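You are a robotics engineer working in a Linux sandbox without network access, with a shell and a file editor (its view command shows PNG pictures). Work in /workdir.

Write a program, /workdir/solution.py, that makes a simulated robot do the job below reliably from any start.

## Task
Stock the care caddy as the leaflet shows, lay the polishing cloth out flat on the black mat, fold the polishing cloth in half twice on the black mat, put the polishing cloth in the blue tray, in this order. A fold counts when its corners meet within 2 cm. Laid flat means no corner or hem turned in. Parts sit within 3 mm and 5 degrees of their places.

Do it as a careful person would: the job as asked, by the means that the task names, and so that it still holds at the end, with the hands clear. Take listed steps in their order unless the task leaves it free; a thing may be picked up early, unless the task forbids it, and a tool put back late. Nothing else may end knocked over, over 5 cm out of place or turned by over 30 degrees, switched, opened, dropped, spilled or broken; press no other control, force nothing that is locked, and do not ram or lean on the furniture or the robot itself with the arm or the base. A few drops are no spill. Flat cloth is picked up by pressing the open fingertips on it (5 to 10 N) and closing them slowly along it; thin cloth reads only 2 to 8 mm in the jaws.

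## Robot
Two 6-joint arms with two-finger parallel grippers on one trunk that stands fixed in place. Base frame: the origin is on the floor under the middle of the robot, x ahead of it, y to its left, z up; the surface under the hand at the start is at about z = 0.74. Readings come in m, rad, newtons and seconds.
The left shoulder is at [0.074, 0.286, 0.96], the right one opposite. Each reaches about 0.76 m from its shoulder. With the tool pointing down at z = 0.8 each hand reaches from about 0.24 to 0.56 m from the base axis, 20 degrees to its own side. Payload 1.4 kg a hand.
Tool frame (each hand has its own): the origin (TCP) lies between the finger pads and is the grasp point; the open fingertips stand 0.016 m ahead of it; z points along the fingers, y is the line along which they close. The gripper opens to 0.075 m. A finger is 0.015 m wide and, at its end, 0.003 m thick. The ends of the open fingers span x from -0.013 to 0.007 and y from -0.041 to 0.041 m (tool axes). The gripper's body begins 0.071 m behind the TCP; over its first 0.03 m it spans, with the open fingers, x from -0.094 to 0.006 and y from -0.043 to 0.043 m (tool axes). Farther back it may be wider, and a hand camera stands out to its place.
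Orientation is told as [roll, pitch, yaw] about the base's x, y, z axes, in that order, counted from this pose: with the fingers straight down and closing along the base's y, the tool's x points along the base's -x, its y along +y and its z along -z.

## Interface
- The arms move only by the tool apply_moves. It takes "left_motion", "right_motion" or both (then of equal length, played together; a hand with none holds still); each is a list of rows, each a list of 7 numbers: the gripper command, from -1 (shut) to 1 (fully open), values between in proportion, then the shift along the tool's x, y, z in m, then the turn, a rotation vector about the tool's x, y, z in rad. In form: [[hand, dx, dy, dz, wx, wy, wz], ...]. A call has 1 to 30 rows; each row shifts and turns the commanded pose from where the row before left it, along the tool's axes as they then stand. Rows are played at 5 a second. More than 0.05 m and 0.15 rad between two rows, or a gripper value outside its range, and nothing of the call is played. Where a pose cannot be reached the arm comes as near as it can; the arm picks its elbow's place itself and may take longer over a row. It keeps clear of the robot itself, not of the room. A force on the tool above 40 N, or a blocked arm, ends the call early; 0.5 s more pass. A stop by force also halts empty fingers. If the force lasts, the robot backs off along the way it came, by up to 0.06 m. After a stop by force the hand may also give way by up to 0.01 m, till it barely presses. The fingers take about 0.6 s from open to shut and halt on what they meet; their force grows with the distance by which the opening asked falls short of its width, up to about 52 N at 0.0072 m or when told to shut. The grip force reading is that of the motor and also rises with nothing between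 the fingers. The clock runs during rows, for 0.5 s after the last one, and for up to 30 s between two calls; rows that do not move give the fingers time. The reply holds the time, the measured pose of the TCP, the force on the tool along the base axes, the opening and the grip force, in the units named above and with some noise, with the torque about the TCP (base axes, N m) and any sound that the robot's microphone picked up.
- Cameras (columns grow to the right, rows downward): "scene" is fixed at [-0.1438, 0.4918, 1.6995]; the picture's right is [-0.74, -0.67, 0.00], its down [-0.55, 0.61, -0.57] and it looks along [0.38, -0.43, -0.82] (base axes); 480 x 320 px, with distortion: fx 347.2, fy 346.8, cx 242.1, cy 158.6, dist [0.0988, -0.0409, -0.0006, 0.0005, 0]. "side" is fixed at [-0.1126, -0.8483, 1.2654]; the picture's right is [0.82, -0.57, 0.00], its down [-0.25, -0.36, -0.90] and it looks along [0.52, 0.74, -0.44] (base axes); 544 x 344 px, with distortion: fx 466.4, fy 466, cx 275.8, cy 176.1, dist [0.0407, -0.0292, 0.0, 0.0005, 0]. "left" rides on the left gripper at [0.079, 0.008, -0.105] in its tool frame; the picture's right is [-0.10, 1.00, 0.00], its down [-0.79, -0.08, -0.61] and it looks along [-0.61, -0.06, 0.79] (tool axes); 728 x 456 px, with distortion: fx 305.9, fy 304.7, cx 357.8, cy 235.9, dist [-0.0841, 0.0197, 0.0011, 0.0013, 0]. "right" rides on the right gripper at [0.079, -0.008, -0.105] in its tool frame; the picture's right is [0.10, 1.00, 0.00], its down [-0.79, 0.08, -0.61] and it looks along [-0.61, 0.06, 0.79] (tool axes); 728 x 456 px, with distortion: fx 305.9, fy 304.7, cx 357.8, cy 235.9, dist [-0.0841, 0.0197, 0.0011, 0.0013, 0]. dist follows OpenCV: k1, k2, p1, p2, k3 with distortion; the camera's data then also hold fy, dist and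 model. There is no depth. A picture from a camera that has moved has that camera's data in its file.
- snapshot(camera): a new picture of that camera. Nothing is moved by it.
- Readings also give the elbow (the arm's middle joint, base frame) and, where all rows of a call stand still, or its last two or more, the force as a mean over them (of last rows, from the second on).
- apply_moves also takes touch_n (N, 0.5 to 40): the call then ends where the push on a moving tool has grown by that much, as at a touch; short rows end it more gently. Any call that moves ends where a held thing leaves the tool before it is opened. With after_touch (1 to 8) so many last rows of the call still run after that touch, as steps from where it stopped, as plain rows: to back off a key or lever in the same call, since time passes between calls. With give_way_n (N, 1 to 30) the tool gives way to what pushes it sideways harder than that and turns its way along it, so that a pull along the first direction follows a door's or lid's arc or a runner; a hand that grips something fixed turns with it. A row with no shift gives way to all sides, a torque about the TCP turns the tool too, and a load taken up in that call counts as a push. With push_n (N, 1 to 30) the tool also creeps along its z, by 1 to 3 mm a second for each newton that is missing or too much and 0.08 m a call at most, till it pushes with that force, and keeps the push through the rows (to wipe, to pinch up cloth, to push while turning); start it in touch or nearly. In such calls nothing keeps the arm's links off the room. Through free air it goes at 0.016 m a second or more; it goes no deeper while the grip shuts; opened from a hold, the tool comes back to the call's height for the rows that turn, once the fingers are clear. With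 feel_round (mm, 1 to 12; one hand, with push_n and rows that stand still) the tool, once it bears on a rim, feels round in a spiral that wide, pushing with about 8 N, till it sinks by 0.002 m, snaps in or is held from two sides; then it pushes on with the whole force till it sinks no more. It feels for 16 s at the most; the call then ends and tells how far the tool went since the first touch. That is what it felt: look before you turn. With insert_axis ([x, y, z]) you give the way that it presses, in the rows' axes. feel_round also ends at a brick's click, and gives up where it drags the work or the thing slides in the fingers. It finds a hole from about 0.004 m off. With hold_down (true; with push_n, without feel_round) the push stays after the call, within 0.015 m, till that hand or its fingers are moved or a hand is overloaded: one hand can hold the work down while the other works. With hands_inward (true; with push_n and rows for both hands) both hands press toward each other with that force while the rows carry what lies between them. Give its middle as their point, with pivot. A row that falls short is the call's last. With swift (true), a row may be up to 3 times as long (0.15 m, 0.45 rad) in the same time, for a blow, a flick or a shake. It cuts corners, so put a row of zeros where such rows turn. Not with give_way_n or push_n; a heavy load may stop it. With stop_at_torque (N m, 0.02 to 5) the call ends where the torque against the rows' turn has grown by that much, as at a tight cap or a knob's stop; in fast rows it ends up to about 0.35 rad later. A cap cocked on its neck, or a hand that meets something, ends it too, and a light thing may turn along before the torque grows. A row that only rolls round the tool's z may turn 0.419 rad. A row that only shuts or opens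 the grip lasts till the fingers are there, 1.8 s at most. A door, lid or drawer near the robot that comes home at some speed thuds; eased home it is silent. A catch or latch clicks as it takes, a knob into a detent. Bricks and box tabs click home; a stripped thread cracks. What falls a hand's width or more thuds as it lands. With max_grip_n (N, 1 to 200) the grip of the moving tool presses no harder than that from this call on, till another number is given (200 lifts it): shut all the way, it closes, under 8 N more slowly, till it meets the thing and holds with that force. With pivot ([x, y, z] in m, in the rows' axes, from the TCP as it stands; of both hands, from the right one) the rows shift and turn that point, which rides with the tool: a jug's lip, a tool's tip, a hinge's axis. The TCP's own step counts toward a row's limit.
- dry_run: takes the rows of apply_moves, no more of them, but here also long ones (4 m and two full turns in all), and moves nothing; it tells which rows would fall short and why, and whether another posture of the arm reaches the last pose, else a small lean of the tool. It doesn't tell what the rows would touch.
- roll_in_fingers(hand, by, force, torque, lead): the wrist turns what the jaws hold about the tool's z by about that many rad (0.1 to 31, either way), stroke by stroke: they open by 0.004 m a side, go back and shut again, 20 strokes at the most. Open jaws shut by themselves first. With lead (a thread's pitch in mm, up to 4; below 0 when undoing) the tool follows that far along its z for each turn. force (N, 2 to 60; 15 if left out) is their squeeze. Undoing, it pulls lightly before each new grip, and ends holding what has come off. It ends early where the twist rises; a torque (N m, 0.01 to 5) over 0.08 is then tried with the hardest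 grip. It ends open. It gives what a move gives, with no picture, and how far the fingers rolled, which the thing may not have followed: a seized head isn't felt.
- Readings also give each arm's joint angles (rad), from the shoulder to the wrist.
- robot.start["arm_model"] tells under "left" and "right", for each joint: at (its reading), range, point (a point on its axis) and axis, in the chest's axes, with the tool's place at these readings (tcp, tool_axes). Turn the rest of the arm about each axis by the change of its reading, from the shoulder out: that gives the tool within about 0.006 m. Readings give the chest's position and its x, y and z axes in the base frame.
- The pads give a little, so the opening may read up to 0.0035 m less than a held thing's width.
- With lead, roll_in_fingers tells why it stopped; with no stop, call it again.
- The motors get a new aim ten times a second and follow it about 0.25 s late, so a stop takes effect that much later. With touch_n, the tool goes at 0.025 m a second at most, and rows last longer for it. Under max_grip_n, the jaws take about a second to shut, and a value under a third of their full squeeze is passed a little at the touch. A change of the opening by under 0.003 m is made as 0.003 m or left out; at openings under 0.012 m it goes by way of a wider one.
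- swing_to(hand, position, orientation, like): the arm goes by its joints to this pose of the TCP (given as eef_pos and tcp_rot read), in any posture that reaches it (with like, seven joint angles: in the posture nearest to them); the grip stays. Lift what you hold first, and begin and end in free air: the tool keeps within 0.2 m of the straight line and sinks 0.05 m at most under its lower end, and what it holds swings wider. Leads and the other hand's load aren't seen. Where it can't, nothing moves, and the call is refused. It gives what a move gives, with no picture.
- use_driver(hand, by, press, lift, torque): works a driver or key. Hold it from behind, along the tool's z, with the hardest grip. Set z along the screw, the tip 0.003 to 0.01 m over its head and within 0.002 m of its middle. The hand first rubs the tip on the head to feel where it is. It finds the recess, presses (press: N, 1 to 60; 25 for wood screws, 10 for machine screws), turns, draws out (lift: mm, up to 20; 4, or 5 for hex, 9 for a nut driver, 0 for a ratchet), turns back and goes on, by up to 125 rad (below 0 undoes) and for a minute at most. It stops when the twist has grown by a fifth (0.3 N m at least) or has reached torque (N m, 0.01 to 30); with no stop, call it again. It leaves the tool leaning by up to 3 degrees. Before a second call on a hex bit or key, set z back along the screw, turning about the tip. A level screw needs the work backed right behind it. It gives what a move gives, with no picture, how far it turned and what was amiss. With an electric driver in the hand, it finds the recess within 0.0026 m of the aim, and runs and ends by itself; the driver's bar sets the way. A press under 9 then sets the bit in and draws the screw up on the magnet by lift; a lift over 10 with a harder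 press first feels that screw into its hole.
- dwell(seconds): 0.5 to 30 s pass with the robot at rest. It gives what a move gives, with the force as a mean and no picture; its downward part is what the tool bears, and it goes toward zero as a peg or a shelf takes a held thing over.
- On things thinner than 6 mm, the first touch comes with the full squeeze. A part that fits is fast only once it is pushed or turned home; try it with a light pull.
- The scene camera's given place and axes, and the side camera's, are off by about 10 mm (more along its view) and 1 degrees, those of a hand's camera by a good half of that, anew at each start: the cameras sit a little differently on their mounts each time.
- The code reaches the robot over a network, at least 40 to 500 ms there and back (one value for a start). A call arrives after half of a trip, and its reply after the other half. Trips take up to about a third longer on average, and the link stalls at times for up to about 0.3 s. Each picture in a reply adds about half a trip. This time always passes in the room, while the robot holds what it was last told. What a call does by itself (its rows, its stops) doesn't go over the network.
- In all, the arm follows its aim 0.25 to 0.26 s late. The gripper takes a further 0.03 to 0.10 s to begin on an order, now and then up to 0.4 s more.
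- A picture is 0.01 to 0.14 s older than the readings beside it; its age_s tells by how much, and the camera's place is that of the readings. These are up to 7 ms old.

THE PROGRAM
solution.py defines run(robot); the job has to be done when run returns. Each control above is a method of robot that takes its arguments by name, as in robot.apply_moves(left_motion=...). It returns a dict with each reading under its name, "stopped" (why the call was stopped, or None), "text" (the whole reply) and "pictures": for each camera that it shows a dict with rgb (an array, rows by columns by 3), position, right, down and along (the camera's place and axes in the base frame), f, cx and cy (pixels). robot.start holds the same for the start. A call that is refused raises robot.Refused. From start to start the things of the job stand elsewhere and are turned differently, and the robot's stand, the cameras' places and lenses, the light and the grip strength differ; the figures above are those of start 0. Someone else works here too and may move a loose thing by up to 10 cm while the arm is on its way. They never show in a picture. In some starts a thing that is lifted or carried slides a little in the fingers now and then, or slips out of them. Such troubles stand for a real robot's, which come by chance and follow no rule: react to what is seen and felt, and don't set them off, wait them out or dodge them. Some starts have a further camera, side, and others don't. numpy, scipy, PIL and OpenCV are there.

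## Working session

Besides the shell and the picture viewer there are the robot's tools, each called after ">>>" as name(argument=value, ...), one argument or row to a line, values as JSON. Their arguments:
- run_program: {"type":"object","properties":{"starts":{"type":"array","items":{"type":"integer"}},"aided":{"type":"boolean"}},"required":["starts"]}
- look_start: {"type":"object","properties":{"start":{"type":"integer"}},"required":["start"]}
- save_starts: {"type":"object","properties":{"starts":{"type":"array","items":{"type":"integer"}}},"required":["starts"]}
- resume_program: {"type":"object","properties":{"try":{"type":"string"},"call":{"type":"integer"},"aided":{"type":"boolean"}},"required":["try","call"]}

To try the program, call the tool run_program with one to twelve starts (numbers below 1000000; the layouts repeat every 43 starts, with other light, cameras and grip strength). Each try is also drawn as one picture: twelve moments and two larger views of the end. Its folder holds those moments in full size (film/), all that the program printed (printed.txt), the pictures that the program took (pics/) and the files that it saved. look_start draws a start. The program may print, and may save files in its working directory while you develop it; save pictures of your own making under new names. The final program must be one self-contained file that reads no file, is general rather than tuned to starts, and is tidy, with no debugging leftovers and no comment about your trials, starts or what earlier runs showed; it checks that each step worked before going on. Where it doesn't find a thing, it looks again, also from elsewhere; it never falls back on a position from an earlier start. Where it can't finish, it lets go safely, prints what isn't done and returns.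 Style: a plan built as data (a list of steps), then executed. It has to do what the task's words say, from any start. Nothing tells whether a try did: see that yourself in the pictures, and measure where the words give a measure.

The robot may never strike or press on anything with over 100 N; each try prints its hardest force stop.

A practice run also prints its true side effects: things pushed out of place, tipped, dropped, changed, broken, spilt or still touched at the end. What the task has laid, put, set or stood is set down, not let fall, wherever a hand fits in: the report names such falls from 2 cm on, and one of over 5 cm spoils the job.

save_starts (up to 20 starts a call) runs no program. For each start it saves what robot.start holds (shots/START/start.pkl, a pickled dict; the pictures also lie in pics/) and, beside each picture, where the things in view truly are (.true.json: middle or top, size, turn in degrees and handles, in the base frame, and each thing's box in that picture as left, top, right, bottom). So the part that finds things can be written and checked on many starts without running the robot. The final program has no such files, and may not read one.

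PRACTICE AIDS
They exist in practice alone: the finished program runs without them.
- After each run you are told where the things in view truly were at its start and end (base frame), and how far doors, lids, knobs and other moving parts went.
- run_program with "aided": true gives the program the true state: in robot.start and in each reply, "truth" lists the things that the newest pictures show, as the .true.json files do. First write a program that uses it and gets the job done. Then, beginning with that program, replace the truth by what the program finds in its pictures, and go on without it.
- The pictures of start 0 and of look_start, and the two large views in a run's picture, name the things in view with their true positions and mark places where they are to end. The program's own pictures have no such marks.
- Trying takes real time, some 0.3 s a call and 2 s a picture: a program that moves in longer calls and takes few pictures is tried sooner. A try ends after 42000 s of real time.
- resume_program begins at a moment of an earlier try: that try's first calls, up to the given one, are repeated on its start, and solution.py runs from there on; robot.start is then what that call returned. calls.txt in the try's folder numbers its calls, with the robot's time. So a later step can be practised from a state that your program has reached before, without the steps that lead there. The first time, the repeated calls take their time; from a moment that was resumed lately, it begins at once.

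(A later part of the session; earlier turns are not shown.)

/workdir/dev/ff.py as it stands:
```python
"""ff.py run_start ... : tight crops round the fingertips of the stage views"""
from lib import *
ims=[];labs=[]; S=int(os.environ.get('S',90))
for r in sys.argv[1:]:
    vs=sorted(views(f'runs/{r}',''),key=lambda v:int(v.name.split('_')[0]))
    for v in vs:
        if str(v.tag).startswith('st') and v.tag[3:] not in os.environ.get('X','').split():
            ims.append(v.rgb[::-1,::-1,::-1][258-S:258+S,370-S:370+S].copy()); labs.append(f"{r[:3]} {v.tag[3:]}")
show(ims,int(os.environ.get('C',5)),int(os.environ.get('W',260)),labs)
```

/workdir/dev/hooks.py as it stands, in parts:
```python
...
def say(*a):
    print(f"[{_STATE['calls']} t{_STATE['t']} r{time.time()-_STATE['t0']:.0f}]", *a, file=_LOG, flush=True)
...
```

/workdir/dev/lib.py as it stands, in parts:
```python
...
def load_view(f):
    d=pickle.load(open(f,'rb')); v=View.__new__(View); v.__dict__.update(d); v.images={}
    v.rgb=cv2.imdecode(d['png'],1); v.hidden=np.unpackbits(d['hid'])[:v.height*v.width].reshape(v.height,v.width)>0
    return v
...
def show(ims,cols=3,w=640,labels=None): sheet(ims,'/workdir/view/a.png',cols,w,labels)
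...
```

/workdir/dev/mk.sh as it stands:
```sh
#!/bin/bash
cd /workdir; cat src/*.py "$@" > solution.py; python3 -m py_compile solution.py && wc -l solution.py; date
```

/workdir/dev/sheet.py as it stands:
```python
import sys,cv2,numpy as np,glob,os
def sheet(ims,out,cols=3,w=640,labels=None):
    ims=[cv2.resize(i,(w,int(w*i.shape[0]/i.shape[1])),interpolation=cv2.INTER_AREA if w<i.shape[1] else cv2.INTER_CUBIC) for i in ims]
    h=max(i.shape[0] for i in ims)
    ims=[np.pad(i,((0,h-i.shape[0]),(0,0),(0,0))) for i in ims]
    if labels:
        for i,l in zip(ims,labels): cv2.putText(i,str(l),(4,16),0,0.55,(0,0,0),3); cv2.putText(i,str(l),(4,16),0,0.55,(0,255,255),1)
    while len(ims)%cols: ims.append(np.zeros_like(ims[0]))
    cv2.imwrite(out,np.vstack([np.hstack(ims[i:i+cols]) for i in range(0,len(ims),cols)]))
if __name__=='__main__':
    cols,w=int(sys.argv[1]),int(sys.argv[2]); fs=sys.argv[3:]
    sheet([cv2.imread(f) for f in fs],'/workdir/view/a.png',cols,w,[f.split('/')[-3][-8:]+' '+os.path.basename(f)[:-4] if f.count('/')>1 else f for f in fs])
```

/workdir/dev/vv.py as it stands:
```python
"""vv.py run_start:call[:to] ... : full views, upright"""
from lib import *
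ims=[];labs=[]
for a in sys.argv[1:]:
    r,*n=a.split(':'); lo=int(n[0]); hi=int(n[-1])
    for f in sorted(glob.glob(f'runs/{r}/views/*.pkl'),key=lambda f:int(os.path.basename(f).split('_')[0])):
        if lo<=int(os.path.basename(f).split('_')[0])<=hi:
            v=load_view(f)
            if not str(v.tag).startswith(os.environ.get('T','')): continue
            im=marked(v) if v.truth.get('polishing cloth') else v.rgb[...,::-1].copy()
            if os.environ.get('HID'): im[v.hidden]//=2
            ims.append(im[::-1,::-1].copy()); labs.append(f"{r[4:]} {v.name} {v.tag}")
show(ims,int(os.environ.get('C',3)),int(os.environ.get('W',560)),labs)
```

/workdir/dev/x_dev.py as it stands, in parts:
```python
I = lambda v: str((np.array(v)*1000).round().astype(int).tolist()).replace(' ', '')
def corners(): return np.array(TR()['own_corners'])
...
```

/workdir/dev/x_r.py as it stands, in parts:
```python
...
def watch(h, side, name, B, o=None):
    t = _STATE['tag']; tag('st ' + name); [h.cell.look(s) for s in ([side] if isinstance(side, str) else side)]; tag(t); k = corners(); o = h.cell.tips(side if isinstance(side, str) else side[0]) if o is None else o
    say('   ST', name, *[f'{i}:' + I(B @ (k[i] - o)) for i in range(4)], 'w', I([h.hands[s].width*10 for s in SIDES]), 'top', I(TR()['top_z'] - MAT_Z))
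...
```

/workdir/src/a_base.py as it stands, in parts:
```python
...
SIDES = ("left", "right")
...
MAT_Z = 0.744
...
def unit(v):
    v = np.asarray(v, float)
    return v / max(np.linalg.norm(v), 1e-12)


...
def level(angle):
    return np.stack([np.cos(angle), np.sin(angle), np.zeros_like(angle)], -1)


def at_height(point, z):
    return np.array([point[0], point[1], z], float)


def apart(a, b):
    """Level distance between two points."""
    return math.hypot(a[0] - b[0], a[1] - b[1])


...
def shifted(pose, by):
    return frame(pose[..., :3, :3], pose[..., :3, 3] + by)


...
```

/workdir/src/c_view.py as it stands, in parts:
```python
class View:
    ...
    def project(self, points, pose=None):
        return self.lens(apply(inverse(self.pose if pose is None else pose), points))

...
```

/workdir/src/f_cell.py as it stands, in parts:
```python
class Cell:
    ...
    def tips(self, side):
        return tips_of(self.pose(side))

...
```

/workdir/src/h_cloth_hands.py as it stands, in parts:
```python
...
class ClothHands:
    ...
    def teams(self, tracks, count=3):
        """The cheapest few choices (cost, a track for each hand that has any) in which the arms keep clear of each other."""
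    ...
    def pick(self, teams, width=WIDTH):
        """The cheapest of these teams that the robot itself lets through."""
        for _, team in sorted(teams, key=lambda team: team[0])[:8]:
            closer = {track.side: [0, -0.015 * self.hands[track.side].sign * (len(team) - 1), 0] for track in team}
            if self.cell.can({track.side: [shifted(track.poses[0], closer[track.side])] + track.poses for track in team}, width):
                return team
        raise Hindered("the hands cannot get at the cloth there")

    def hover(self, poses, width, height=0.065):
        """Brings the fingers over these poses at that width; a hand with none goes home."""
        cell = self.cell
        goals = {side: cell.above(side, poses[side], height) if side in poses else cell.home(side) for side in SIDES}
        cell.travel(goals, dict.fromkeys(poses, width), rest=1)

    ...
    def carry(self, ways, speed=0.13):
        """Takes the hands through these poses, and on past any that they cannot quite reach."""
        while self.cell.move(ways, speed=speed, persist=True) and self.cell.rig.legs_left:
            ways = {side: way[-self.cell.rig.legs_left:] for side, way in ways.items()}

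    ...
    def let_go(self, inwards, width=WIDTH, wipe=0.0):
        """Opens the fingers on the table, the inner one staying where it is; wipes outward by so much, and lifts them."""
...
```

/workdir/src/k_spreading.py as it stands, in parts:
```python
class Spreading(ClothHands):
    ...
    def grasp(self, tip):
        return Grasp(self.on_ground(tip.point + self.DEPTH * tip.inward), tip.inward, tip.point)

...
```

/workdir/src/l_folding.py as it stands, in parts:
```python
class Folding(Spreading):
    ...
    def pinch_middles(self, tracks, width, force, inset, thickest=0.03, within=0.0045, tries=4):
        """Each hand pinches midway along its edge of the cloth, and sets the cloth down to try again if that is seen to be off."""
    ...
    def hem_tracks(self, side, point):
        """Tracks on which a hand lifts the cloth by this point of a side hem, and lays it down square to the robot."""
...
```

View /workdir/view/a.png

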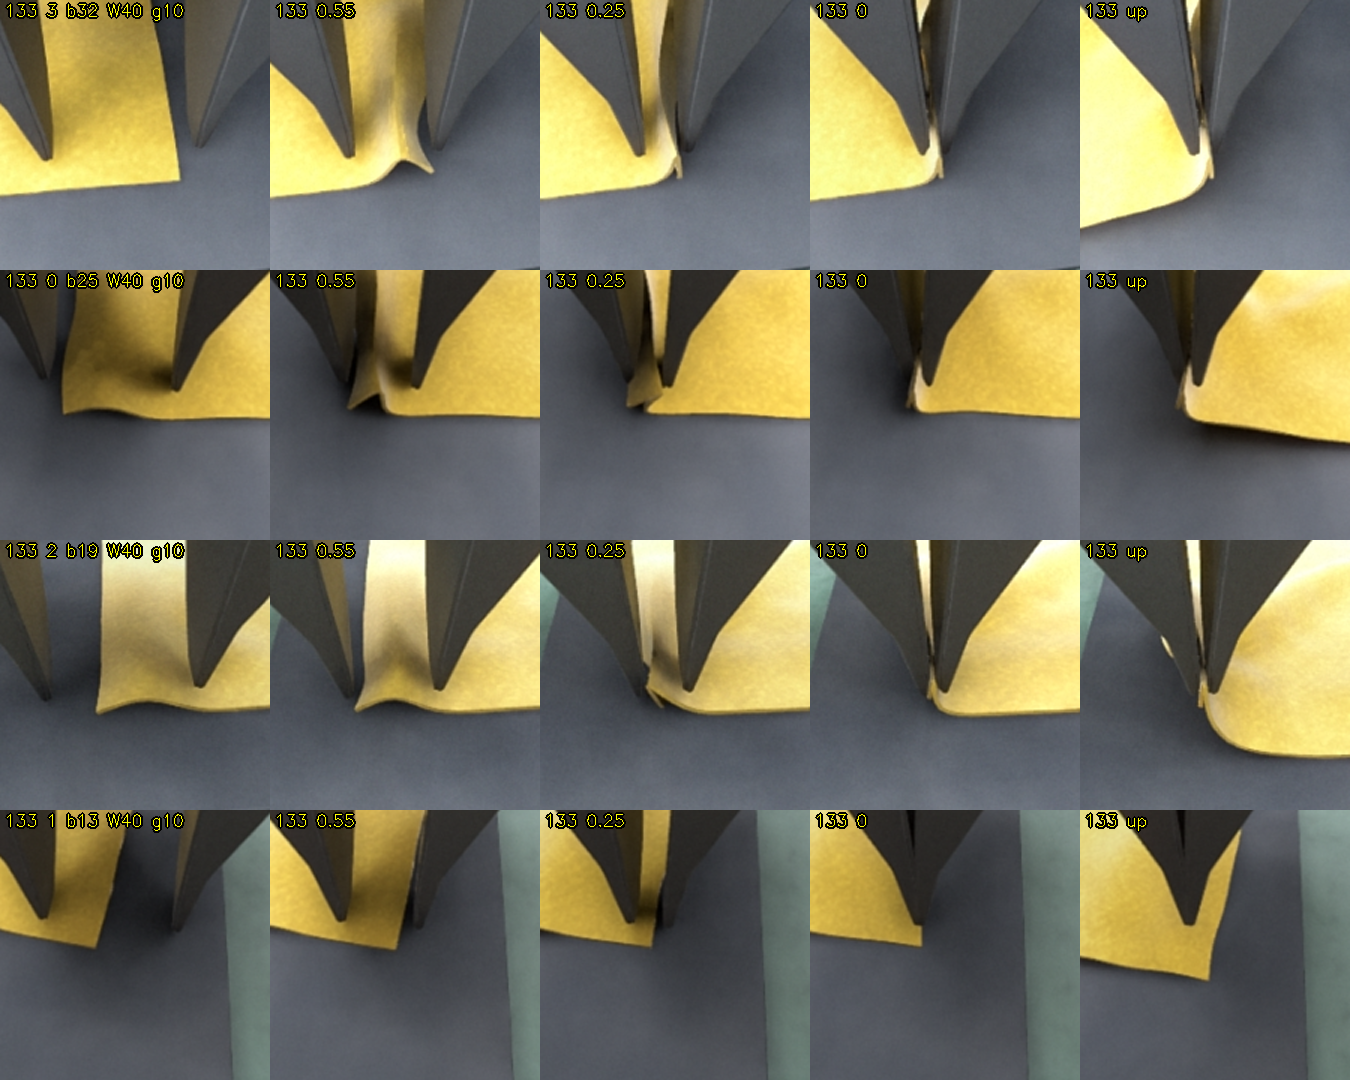

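```bash
cd /workdir; for r in 067 068 069 070; do cut -c1-200 runs/${r}_start10/log.txt | tail -7; done; cat >> dev/x_r.py <<'EOF'
def m1(h, W=45, F=7.0, inset=17, lay=None, stops=(), wipe=25, speed=0.13):
    cell, quad = h.cell, h.quad; W, inset = W/1000, inset/1000; h.HEM_WIDTH = W; B = np.eye(3)
    if lay: h.FIRST_LAYING = [(a/1000, b/1000) for a, b in lay]
    hems = {side: quad.corners[h.HEMS[side]].mean(axis=0) for side in SIDES}
    team = h.pick(h.teams({side: h.hem_tracks(side, at_height(hems[side] + inset*unit(quad.middle - hems[side]), MAT_Z)) for side in SIDES}, 8))
    h.hover({t.side: t.poses[0] for t in team}, W, 0.11)
    h.pinch_middles(team, W, F, inset, tries=1)
    spare = (apart(*[cell.tips(side) for side in SIDES]) - apart(*[t.grasp.point for t in team]))/2
    ways = {t.side: [shifted(pose, -spare*t.grasp.inward) for pose in t.poses[1:]] for t in team}; last = 0
    for n in tuple(stops) + (len(ways['left']),):
        h.carry({s: w[last:n] for s, w in ways.items()}, speed); last = n
        watch(h, SIDES, f'{n}', B, at_height((cell.tips('left') + cell.tips('right'))/2, MAT_Z)); say('      tips z', I([cell.tips(s)[2] - MAT_Z for s in SIDES]))
    h.let_go(dict.fromkeys(SIDES, level(0.0)), wipe=wipe/1000)
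EOF
echo "134 118_start5 123 look();m1(h,32,stops=(2,3,4,5,6,7,8,9));look('F')" >> dev/resume.txt; dev/mk.sh dev/hooks.py dev/x_dev.py dev/x_r.py
```

```text
[86 t135.1 r450] STATE Sr open 0.94 area 0.0781 sides [277,276,276,286] fill 0.949 dent 3 yaw 1 off [14,-7] miss [5,3,-3,4] blunt [3,4,2,2] true [11,-3,-8,4] z [3,2,8,8]
[89 t138.3 r454]    hem left [[-4,-4,0],[-3,-2,0]] [[8,-4,0],[0,-5,0]] 276
[90 t138.3 r455]    hem right [[-1,4,0],[-4,3,0]] [[4,0,0],[-3,-1,0]] 274
[99 t148.3 r502]    TENT l w 2.1 seen a 1.9 span 265 true shift 1.5 tips off 5.5 r w 2.2 seen a -11.6 span 247 true shift 5.0 tips off -5.0
[106 t162.1 r559] STATE Fr open 0.52 area 0.0433 sides [153,289,139,300] fill 0.914 dent 10 yaw -6 box [157,302] mat 1 MEET {21:31,30:15}
[106 t162.1 r559] END
[86 t135.2 r5] STATE Sr open 0.94 area 0.0782 sides [277,276,276,287] fill 0.947 dent 3 yaw 1 off [14,-7] miss [5,2,-3,4] blunt [4,3,1,2] true [11,-3,-9,5] z [3,2,8,8]
[89 t138.4 r9]    hem left [[-4,-5,0],[-4,-3,0]] [[8,-4,0],[0,-5,0]] 276
[90 t138.4 r10]    hem right [[-2,4,0],[-4,3,0]] [[4,0,0],[-3,-1,0]] 274
[101 t150.2 r56]    TENT l w 1.8 seen a 6.0 span 252 true shift -4.3 tips off 7.2 r w 1.9 seen a -8.0 span 250 true shift 5.5 tips off -2.1
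[101 t150.2 r56] END
[86 t135.3 r5] STATE Sr open 0.94 area 0.0782 sides [277,276,276,287] fill 0.947 dent 3 yaw 1 off [14,-7] miss [5,2,-3,4] blunt [4,2,1,2] true [11,-3,-9,5] z [3,2,8,8]
[89 t138.5 r9]    hem left [[-3,-4,0],[-3,-2,0]] [[8,-4,0],[-1,-6,0]] 276
[90 t138.5 r10]    hem right [[-1,4,0],[-4,3,0]] [[4,0,0],[-3,-2,0]] 274
[98 t149.7 r50]    note apply_moves {} {'stopped': 'stopped in row 6 (left hand): the held thing left the tool; the commanded pose is now the measured one', 'stopped in row 6 (left hand)': 'the held t
[102 t152.2 r68]    TENT l w 2.1 seen a 12.8 span 255 true shift -9.0 tips off 6.2 r w 2.5 seen a -5.5 span 235 true shift -0.1 tips off -5.6
[102 t152.2 r68] END
[86 t135.3 r5] STATE Sr open 0.94 area 0.0782 sides [277,276,276,287] fill 0.947 dent 3 yaw 1 off [14,-7] miss [5,2,-3,4] blunt [4,3,1,2] true [11,-3,-9,5] z [3,2,8,8]
[89 t138.4 r9]    hem left [[-3,-4,0],[-3,-3,0]] [[8,-4,0],[0,-4,0]] 276
[90 t138.4 r10]    hem right [[-2,4,0],[-4,3,0]] [[4,0,0],[-3,-2,0]] 274
[101 t156.3 r99]    TENT l w 2.4 seen a 0.2 span 230 true shift -0.5 tips off 3.9 r w 2.7 seen a -12.4 span 219 true shift 7.0 tips off -4.5
[101 t156.3 r99] END
2937 solution.py
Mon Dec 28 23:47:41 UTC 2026
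```

>>> resume_program(
  try="118_start5",
  call=123,
  aided=true,
)

```text
start 5: the program ran to its end; ended at 303 s after 51 calls; force stops 0; side effects: none; picture: runs/134_start5/film.png
truly, at the start (base frame, m): floor oil bottle middle [0.219, -0.456, 0.79], turned -174.0 degrees; beeswax jar middle [0.288, -0.432, 0.76], turned 9.0 degrees; felt buffer middle [0.3, -0.551, 0.764], turned -9.0 degrees; light stain pot middle [0.24, -0.352, 0.763], turned -49.0 degrees; dark stain pot middle [0.279, -0.297, 0.763], turned -172.0 degrees; polishing cloth middle [0.47, 0.301, 0.76], its own corners [[0.431, 0.285, 0.741], [0.487, 0.192, 0.741], [0.421, 0.252, 0.747], [0.538, 0.385, 0.743]], 22% lying open; black mat top [0.353, -0.07, 0.744], turned -90.0 degrees; tray top [0.283, 0.285, 0.744], turned -92.0 degrees; care caddy middle [0.423, -0.395, 0.753], turned -90.0 degrees; blue tray middle [0.283, 0.285, 0.75], turned -92.0 degrees; leaflet middle [0.679, -0.193, 0.873], turned -100.0 degrees
truly, at the end (base frame, m): floor oil bottle middle [0.219, -0.456, 0.79], turned -174.0 degrees; beeswax jar middle [0.288, -0.432, 0.76], turned 9.0 degrees; felt buffer middle [0.3, -0.551, 0.764], turned -9.0 degrees; light stain pot middle [0.24, -0.352, 0.763], turned -49.0 degrees; dark stain pot middle [0.279, -0.297, 0.763], turned -172.0 degrees; polishing cloth middle [0.352, -0.049, 0.747], its own corners [[0.411, -0.194, 0.749], [0.423, 0.092, 0.745], [0.422, 0.09, 0.747], [0.41, -0.197, 0.751]], 47% lying open; black mat top [0.353, -0.07, 0.744], turned -90.0 degrees; tray top [0.283, 0.285, 0.744], turned -92.0 degrees; blue tray middle [0.283, 0.285, 0.75], turned -92.0 degrees; care caddy middle [0.423, -0.395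, 0.753], turned -90.0 degrees
```

```bash
cd /workdir; cut -c1-260 runs/134_start5/log.txt; S=150 C=6 W=270 ./py dev/ff.py 134_start5
```

```text
[126 t233.6 r7] STATE Sr open 0.99 area 0.0807 sides [286,285,279,281] fill 0.969 dent 3 yaw -1 off [7,-1] miss [0,3,1,2] blunt [2,4,3,2] true [-13,7,9,-6] z [1,1,1,1]
[129 t239.1 r14]    aim l [142,140,18] true from aim 151(1) 133(2)
[130 t239.1 r17]    aim r [141,142,15] true from aim 130(3) 156(0)
[140 t264.1 r123]    GOT l [128,120] off 3.8 w 1.8 tips 2.1 true 139(1) 114(2) z [1,1,1,1]
[141 t264.1 r129]    GOT r [125,124] off 0.6 w 1.7 tips -4.4 true 112(3) 143(0) z [1,1,1,1]
[144 t267.7 r150]    ST 2 0:[-36,-147,2] 1:[-42,138,1] 2:[0,137,2] 3:[17,-149,1] w [18,17] top 130
[144 t267.7 r150]       tips z [130,130]
[147 t270.6 r165]    ST 3 0:[1,-146,51] 1:[-28,136,48] 2:[-27,136,53] 3:[6,-148,50] w [18,17] top 181
[147 t270.6 r165]       tips z [179,181]
[150 t274.1 r183]    ST 4 0:[13,-147,62] 1:[-23,134,55] 2:[-21,133,59] 3:[19,-149,62] w [18,15] top 190
[150 t274.1 r183]       tips z [187,191]
[153 t277.1 r201]    ST 5 0:[-5,-147,7] 1:[-25,136,3] 2:[-23,135,8] 3:[1,-150,6] w [18,17] top 137
[153 t277.1 r201]       tips z [136,137]
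[156 t279.8 r217]    ST 6 0:[1,-140,1] 1:[-11,128,1] 2:[-5,137,1] 3:[14,-149,1] w [17,15] top 118
[156 t279.8 r217]       tips z [116,109]
[159 t282.8 r237]    ST 7 0:[37,-147,4] 1:[41,136,4] 2:[51,135,1] 3:[50,-151,2] w [17,15] top 103
[159 t282.8 r237]       tips z [102,104]
[162 t285.9 r253]    ST 8 0:[80,-145,5] 1:[85,138,3] 2:[92,137,1] 3:[93,-150,2] w [17,15] top 59
[162 t285.9 r253]       tips z [58,59]
[165 t288.9 r271]    ST 9 0:[98,-145,4] 1:[102,140,3] 2:[108,139,1] 3:[110,-149,2] w [17,15] top 26
[165 t288.9 r271]       tips z [26,25]
[168 t291.7 r290]    ST 11 0:[111,-147,4] 1:[114,140,1] 2:[116,138,2] 3:[112,-151,6] w [17,15] top 10
[168 t291.7 r290]       tips z [5,5]
[174 t301.1 r322] STATE Fr open 0.47 area 0.0379 sides [132,292,128,287] fill 0.938 dent 3 yaw -1 box [138,292] mat 1 MEET {21:3,30:3} z [5,1,3,7]
[174 t301.1 r322] END
```

View /workdir/view/a.png

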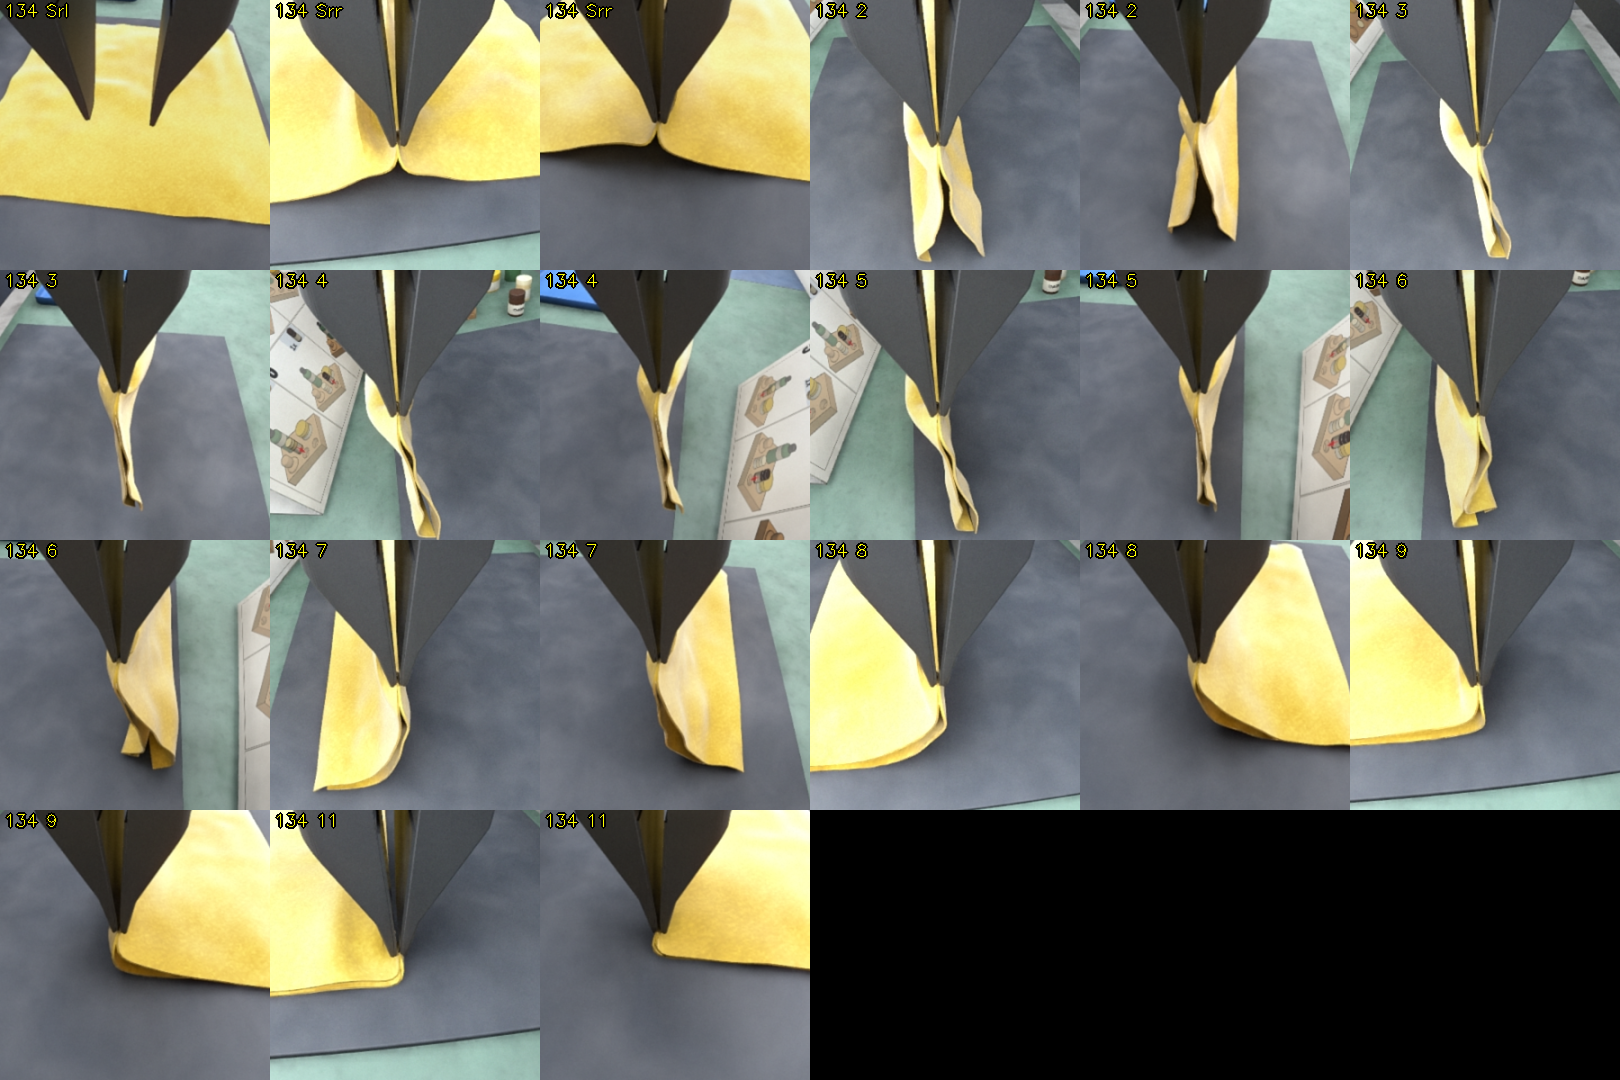

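```bash
cd /workdir; C=2 W=728 ./py dev/vv.py 134_start5:170:400; tail -12 runs/134_start5/calls.log | cut -c1-190
```

```text
145 270.6 go l tips [401,74,179] aim [1,0,-42] F [-1.4,0.8,-0.8] w 1.8 tilt -1 | r tips [400,-169,181] aim [2,0,-44] F [-0.9,-0.9,-1.6] w 1.7 tilt -0 |
148 274.1 go l tips [518,81,187] aim [-115,-5,1] F [-2.4,1.2,-0.8] w 1.8 tilt 153 | r tips [521,-169,191] aim [-119,0,-4] F [1.6,1.0,-0.7] w 1.5 tilt -88 |
151 277.1 go l tips [515,78,136] aim [5,3,46] F [-2.3,0.6,-0.6] w 1.8 tilt 82 | r tips [515,-169,137] aim [6,-2,46] F [0.3,-0.1,0.2] w 1.7 tilt -4 |
154 279.8 go l tips [501,78,116] aim [10,0,11] F [-0.7,-0.1,-0.5] w 1.7 tilt 6 | r tips [501,-172,109] aim [12,2,19] F [2.9,1.3,-0.2] w 1.5 tilt 6 |
157 282.8 go l tips [440,80,102] aim [60,-3,12] F [1.1,-0.5,-0.5] w 1.7 tilt 4 | r tips [441,-171,104] aim [59,1,11] F [1.7,0.7,0.7] w 1.5 tilt -2 |
160 285.9 go l tips [381,79,58] aim [59,0,47] F [2.2,-1.3,-0.2] w 1.7 tilt 2 | r tips [382,-171,59] aim [59,1,47] F [1.5,1.1,0.0] w 1.5 tilt -5 |
163 288.9 go l tips [340,78,26] aim [39,1,35] F [0.9,-0.7,-0.8] w 1.7 tilt 3 | r tips [341,-170,25] aim [38,-1,36] F [1.2,1.0,0.1] w 1.5 tilt -2 |
166 291.7 go l tips [314,76,5] aim [25,3,21] F [0.1,-1.0,3.0] w 1.7 tilt 12 | r tips [314,-169,5] aim [26,-2,21] F [0.5,1.1,5.4] w 1.5 tilt -14 |
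169 295.1 let_go l tips [291,78,5] aim [15,4,-6] F [1.3,-0.9,1.0] w 45.4 tilt 14 | r tips [292,-170,5] aim [13,-4,-5] F [0.6,0.5,1.0] w 45.1 tilt -21 |
170 296.7 go l tips [262,83,9] aim [24,-3,-4] F [0.5,-0.9,-0.9] w 45.4 tilt -3 | r tips [264,-171,10] aim [22,0,-5] F [0.9,0.2,-0.5] w 44.9 tilt -7 |
171 298.1 go l tips [261,88,67] aim [0,-8,-56] F [-0.5,0.3,-2.3] w 45.4 tilt -6 | r tips [264,-177,72] aim [-4,4,-61] F [-0.4,-0.2,-0.4] w 44.9 tilt -12 |
172 301.1 go l tips [304,146,317] aim [-38,-58,-241] F [1.0,0.0,-0.7] w 75.0 tilt 113 | r tips [303,-275,317] aim [-34,90,-238] F [0.1,0.2,-1.1] w 75.0 tilt -253 |
```

View /workdir/view/a.png

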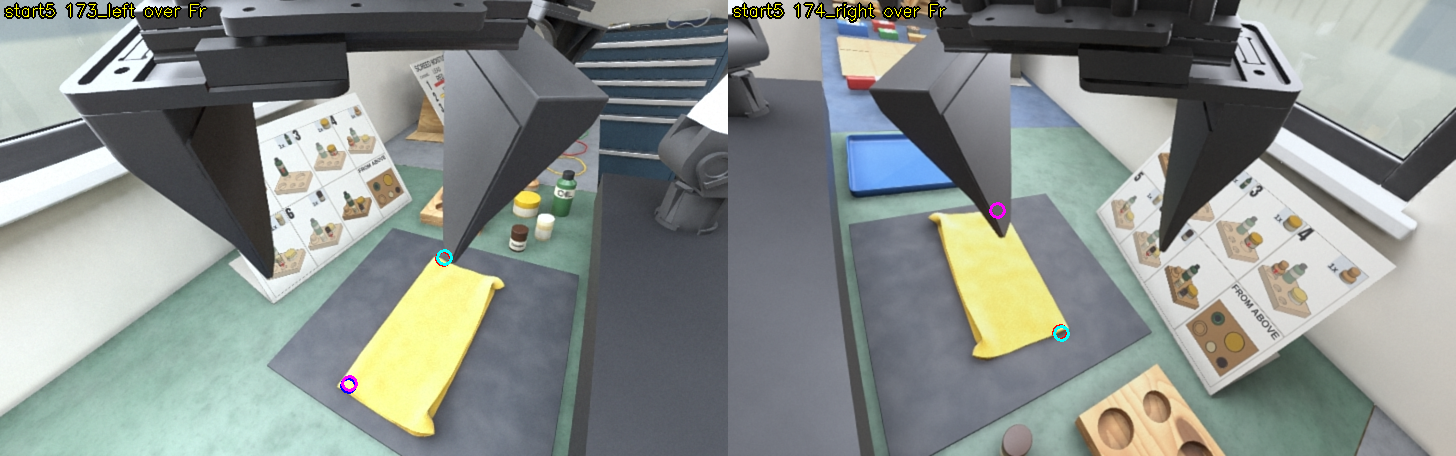

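```bash
cd /workdir; cat > dev/t.py <<'EOF'
from lib import *
ims=[];labs=[]
for r,c in (('118_start0',258),('118_start4',258),('118_start5',145),('118_start8',167),('118_start10',176),('118_start14',142),('118_start16',159),('134_start5',174)):
    d=pickle.load(open(f'runs/{r}/ck/{c}.pkl','rb')); t=d['truth']['polishing cloth']; print(r, t['top_z'], t['lies_open'])
    v=load_view(f'runs/{r}/views/{c}_right.pkl'); p=v.project(np.array(t['centre'])).astype(int); im=v.rgb[...,::-1]
    im=cv2.copyMakeBorder(im,150,150,150,150,0)[p[1]+20:p[1]+280,p[0]+20:p[0]+280]; ims.append(im[::-1,::-1].copy()); labs.append(r)
show(ims,4,380,labs)
EOF
./py dev/t.py
```

```text
118_start0 0.757 0.5
118_start4 0.757 0.5
118_start5 0.757 0.5
118_start8 0.767 0.5
118_start10 0.757 0.51
118_start14 0.758 0.5
118_start16 0.759 0.51
134_start5 0.766 0.47
```

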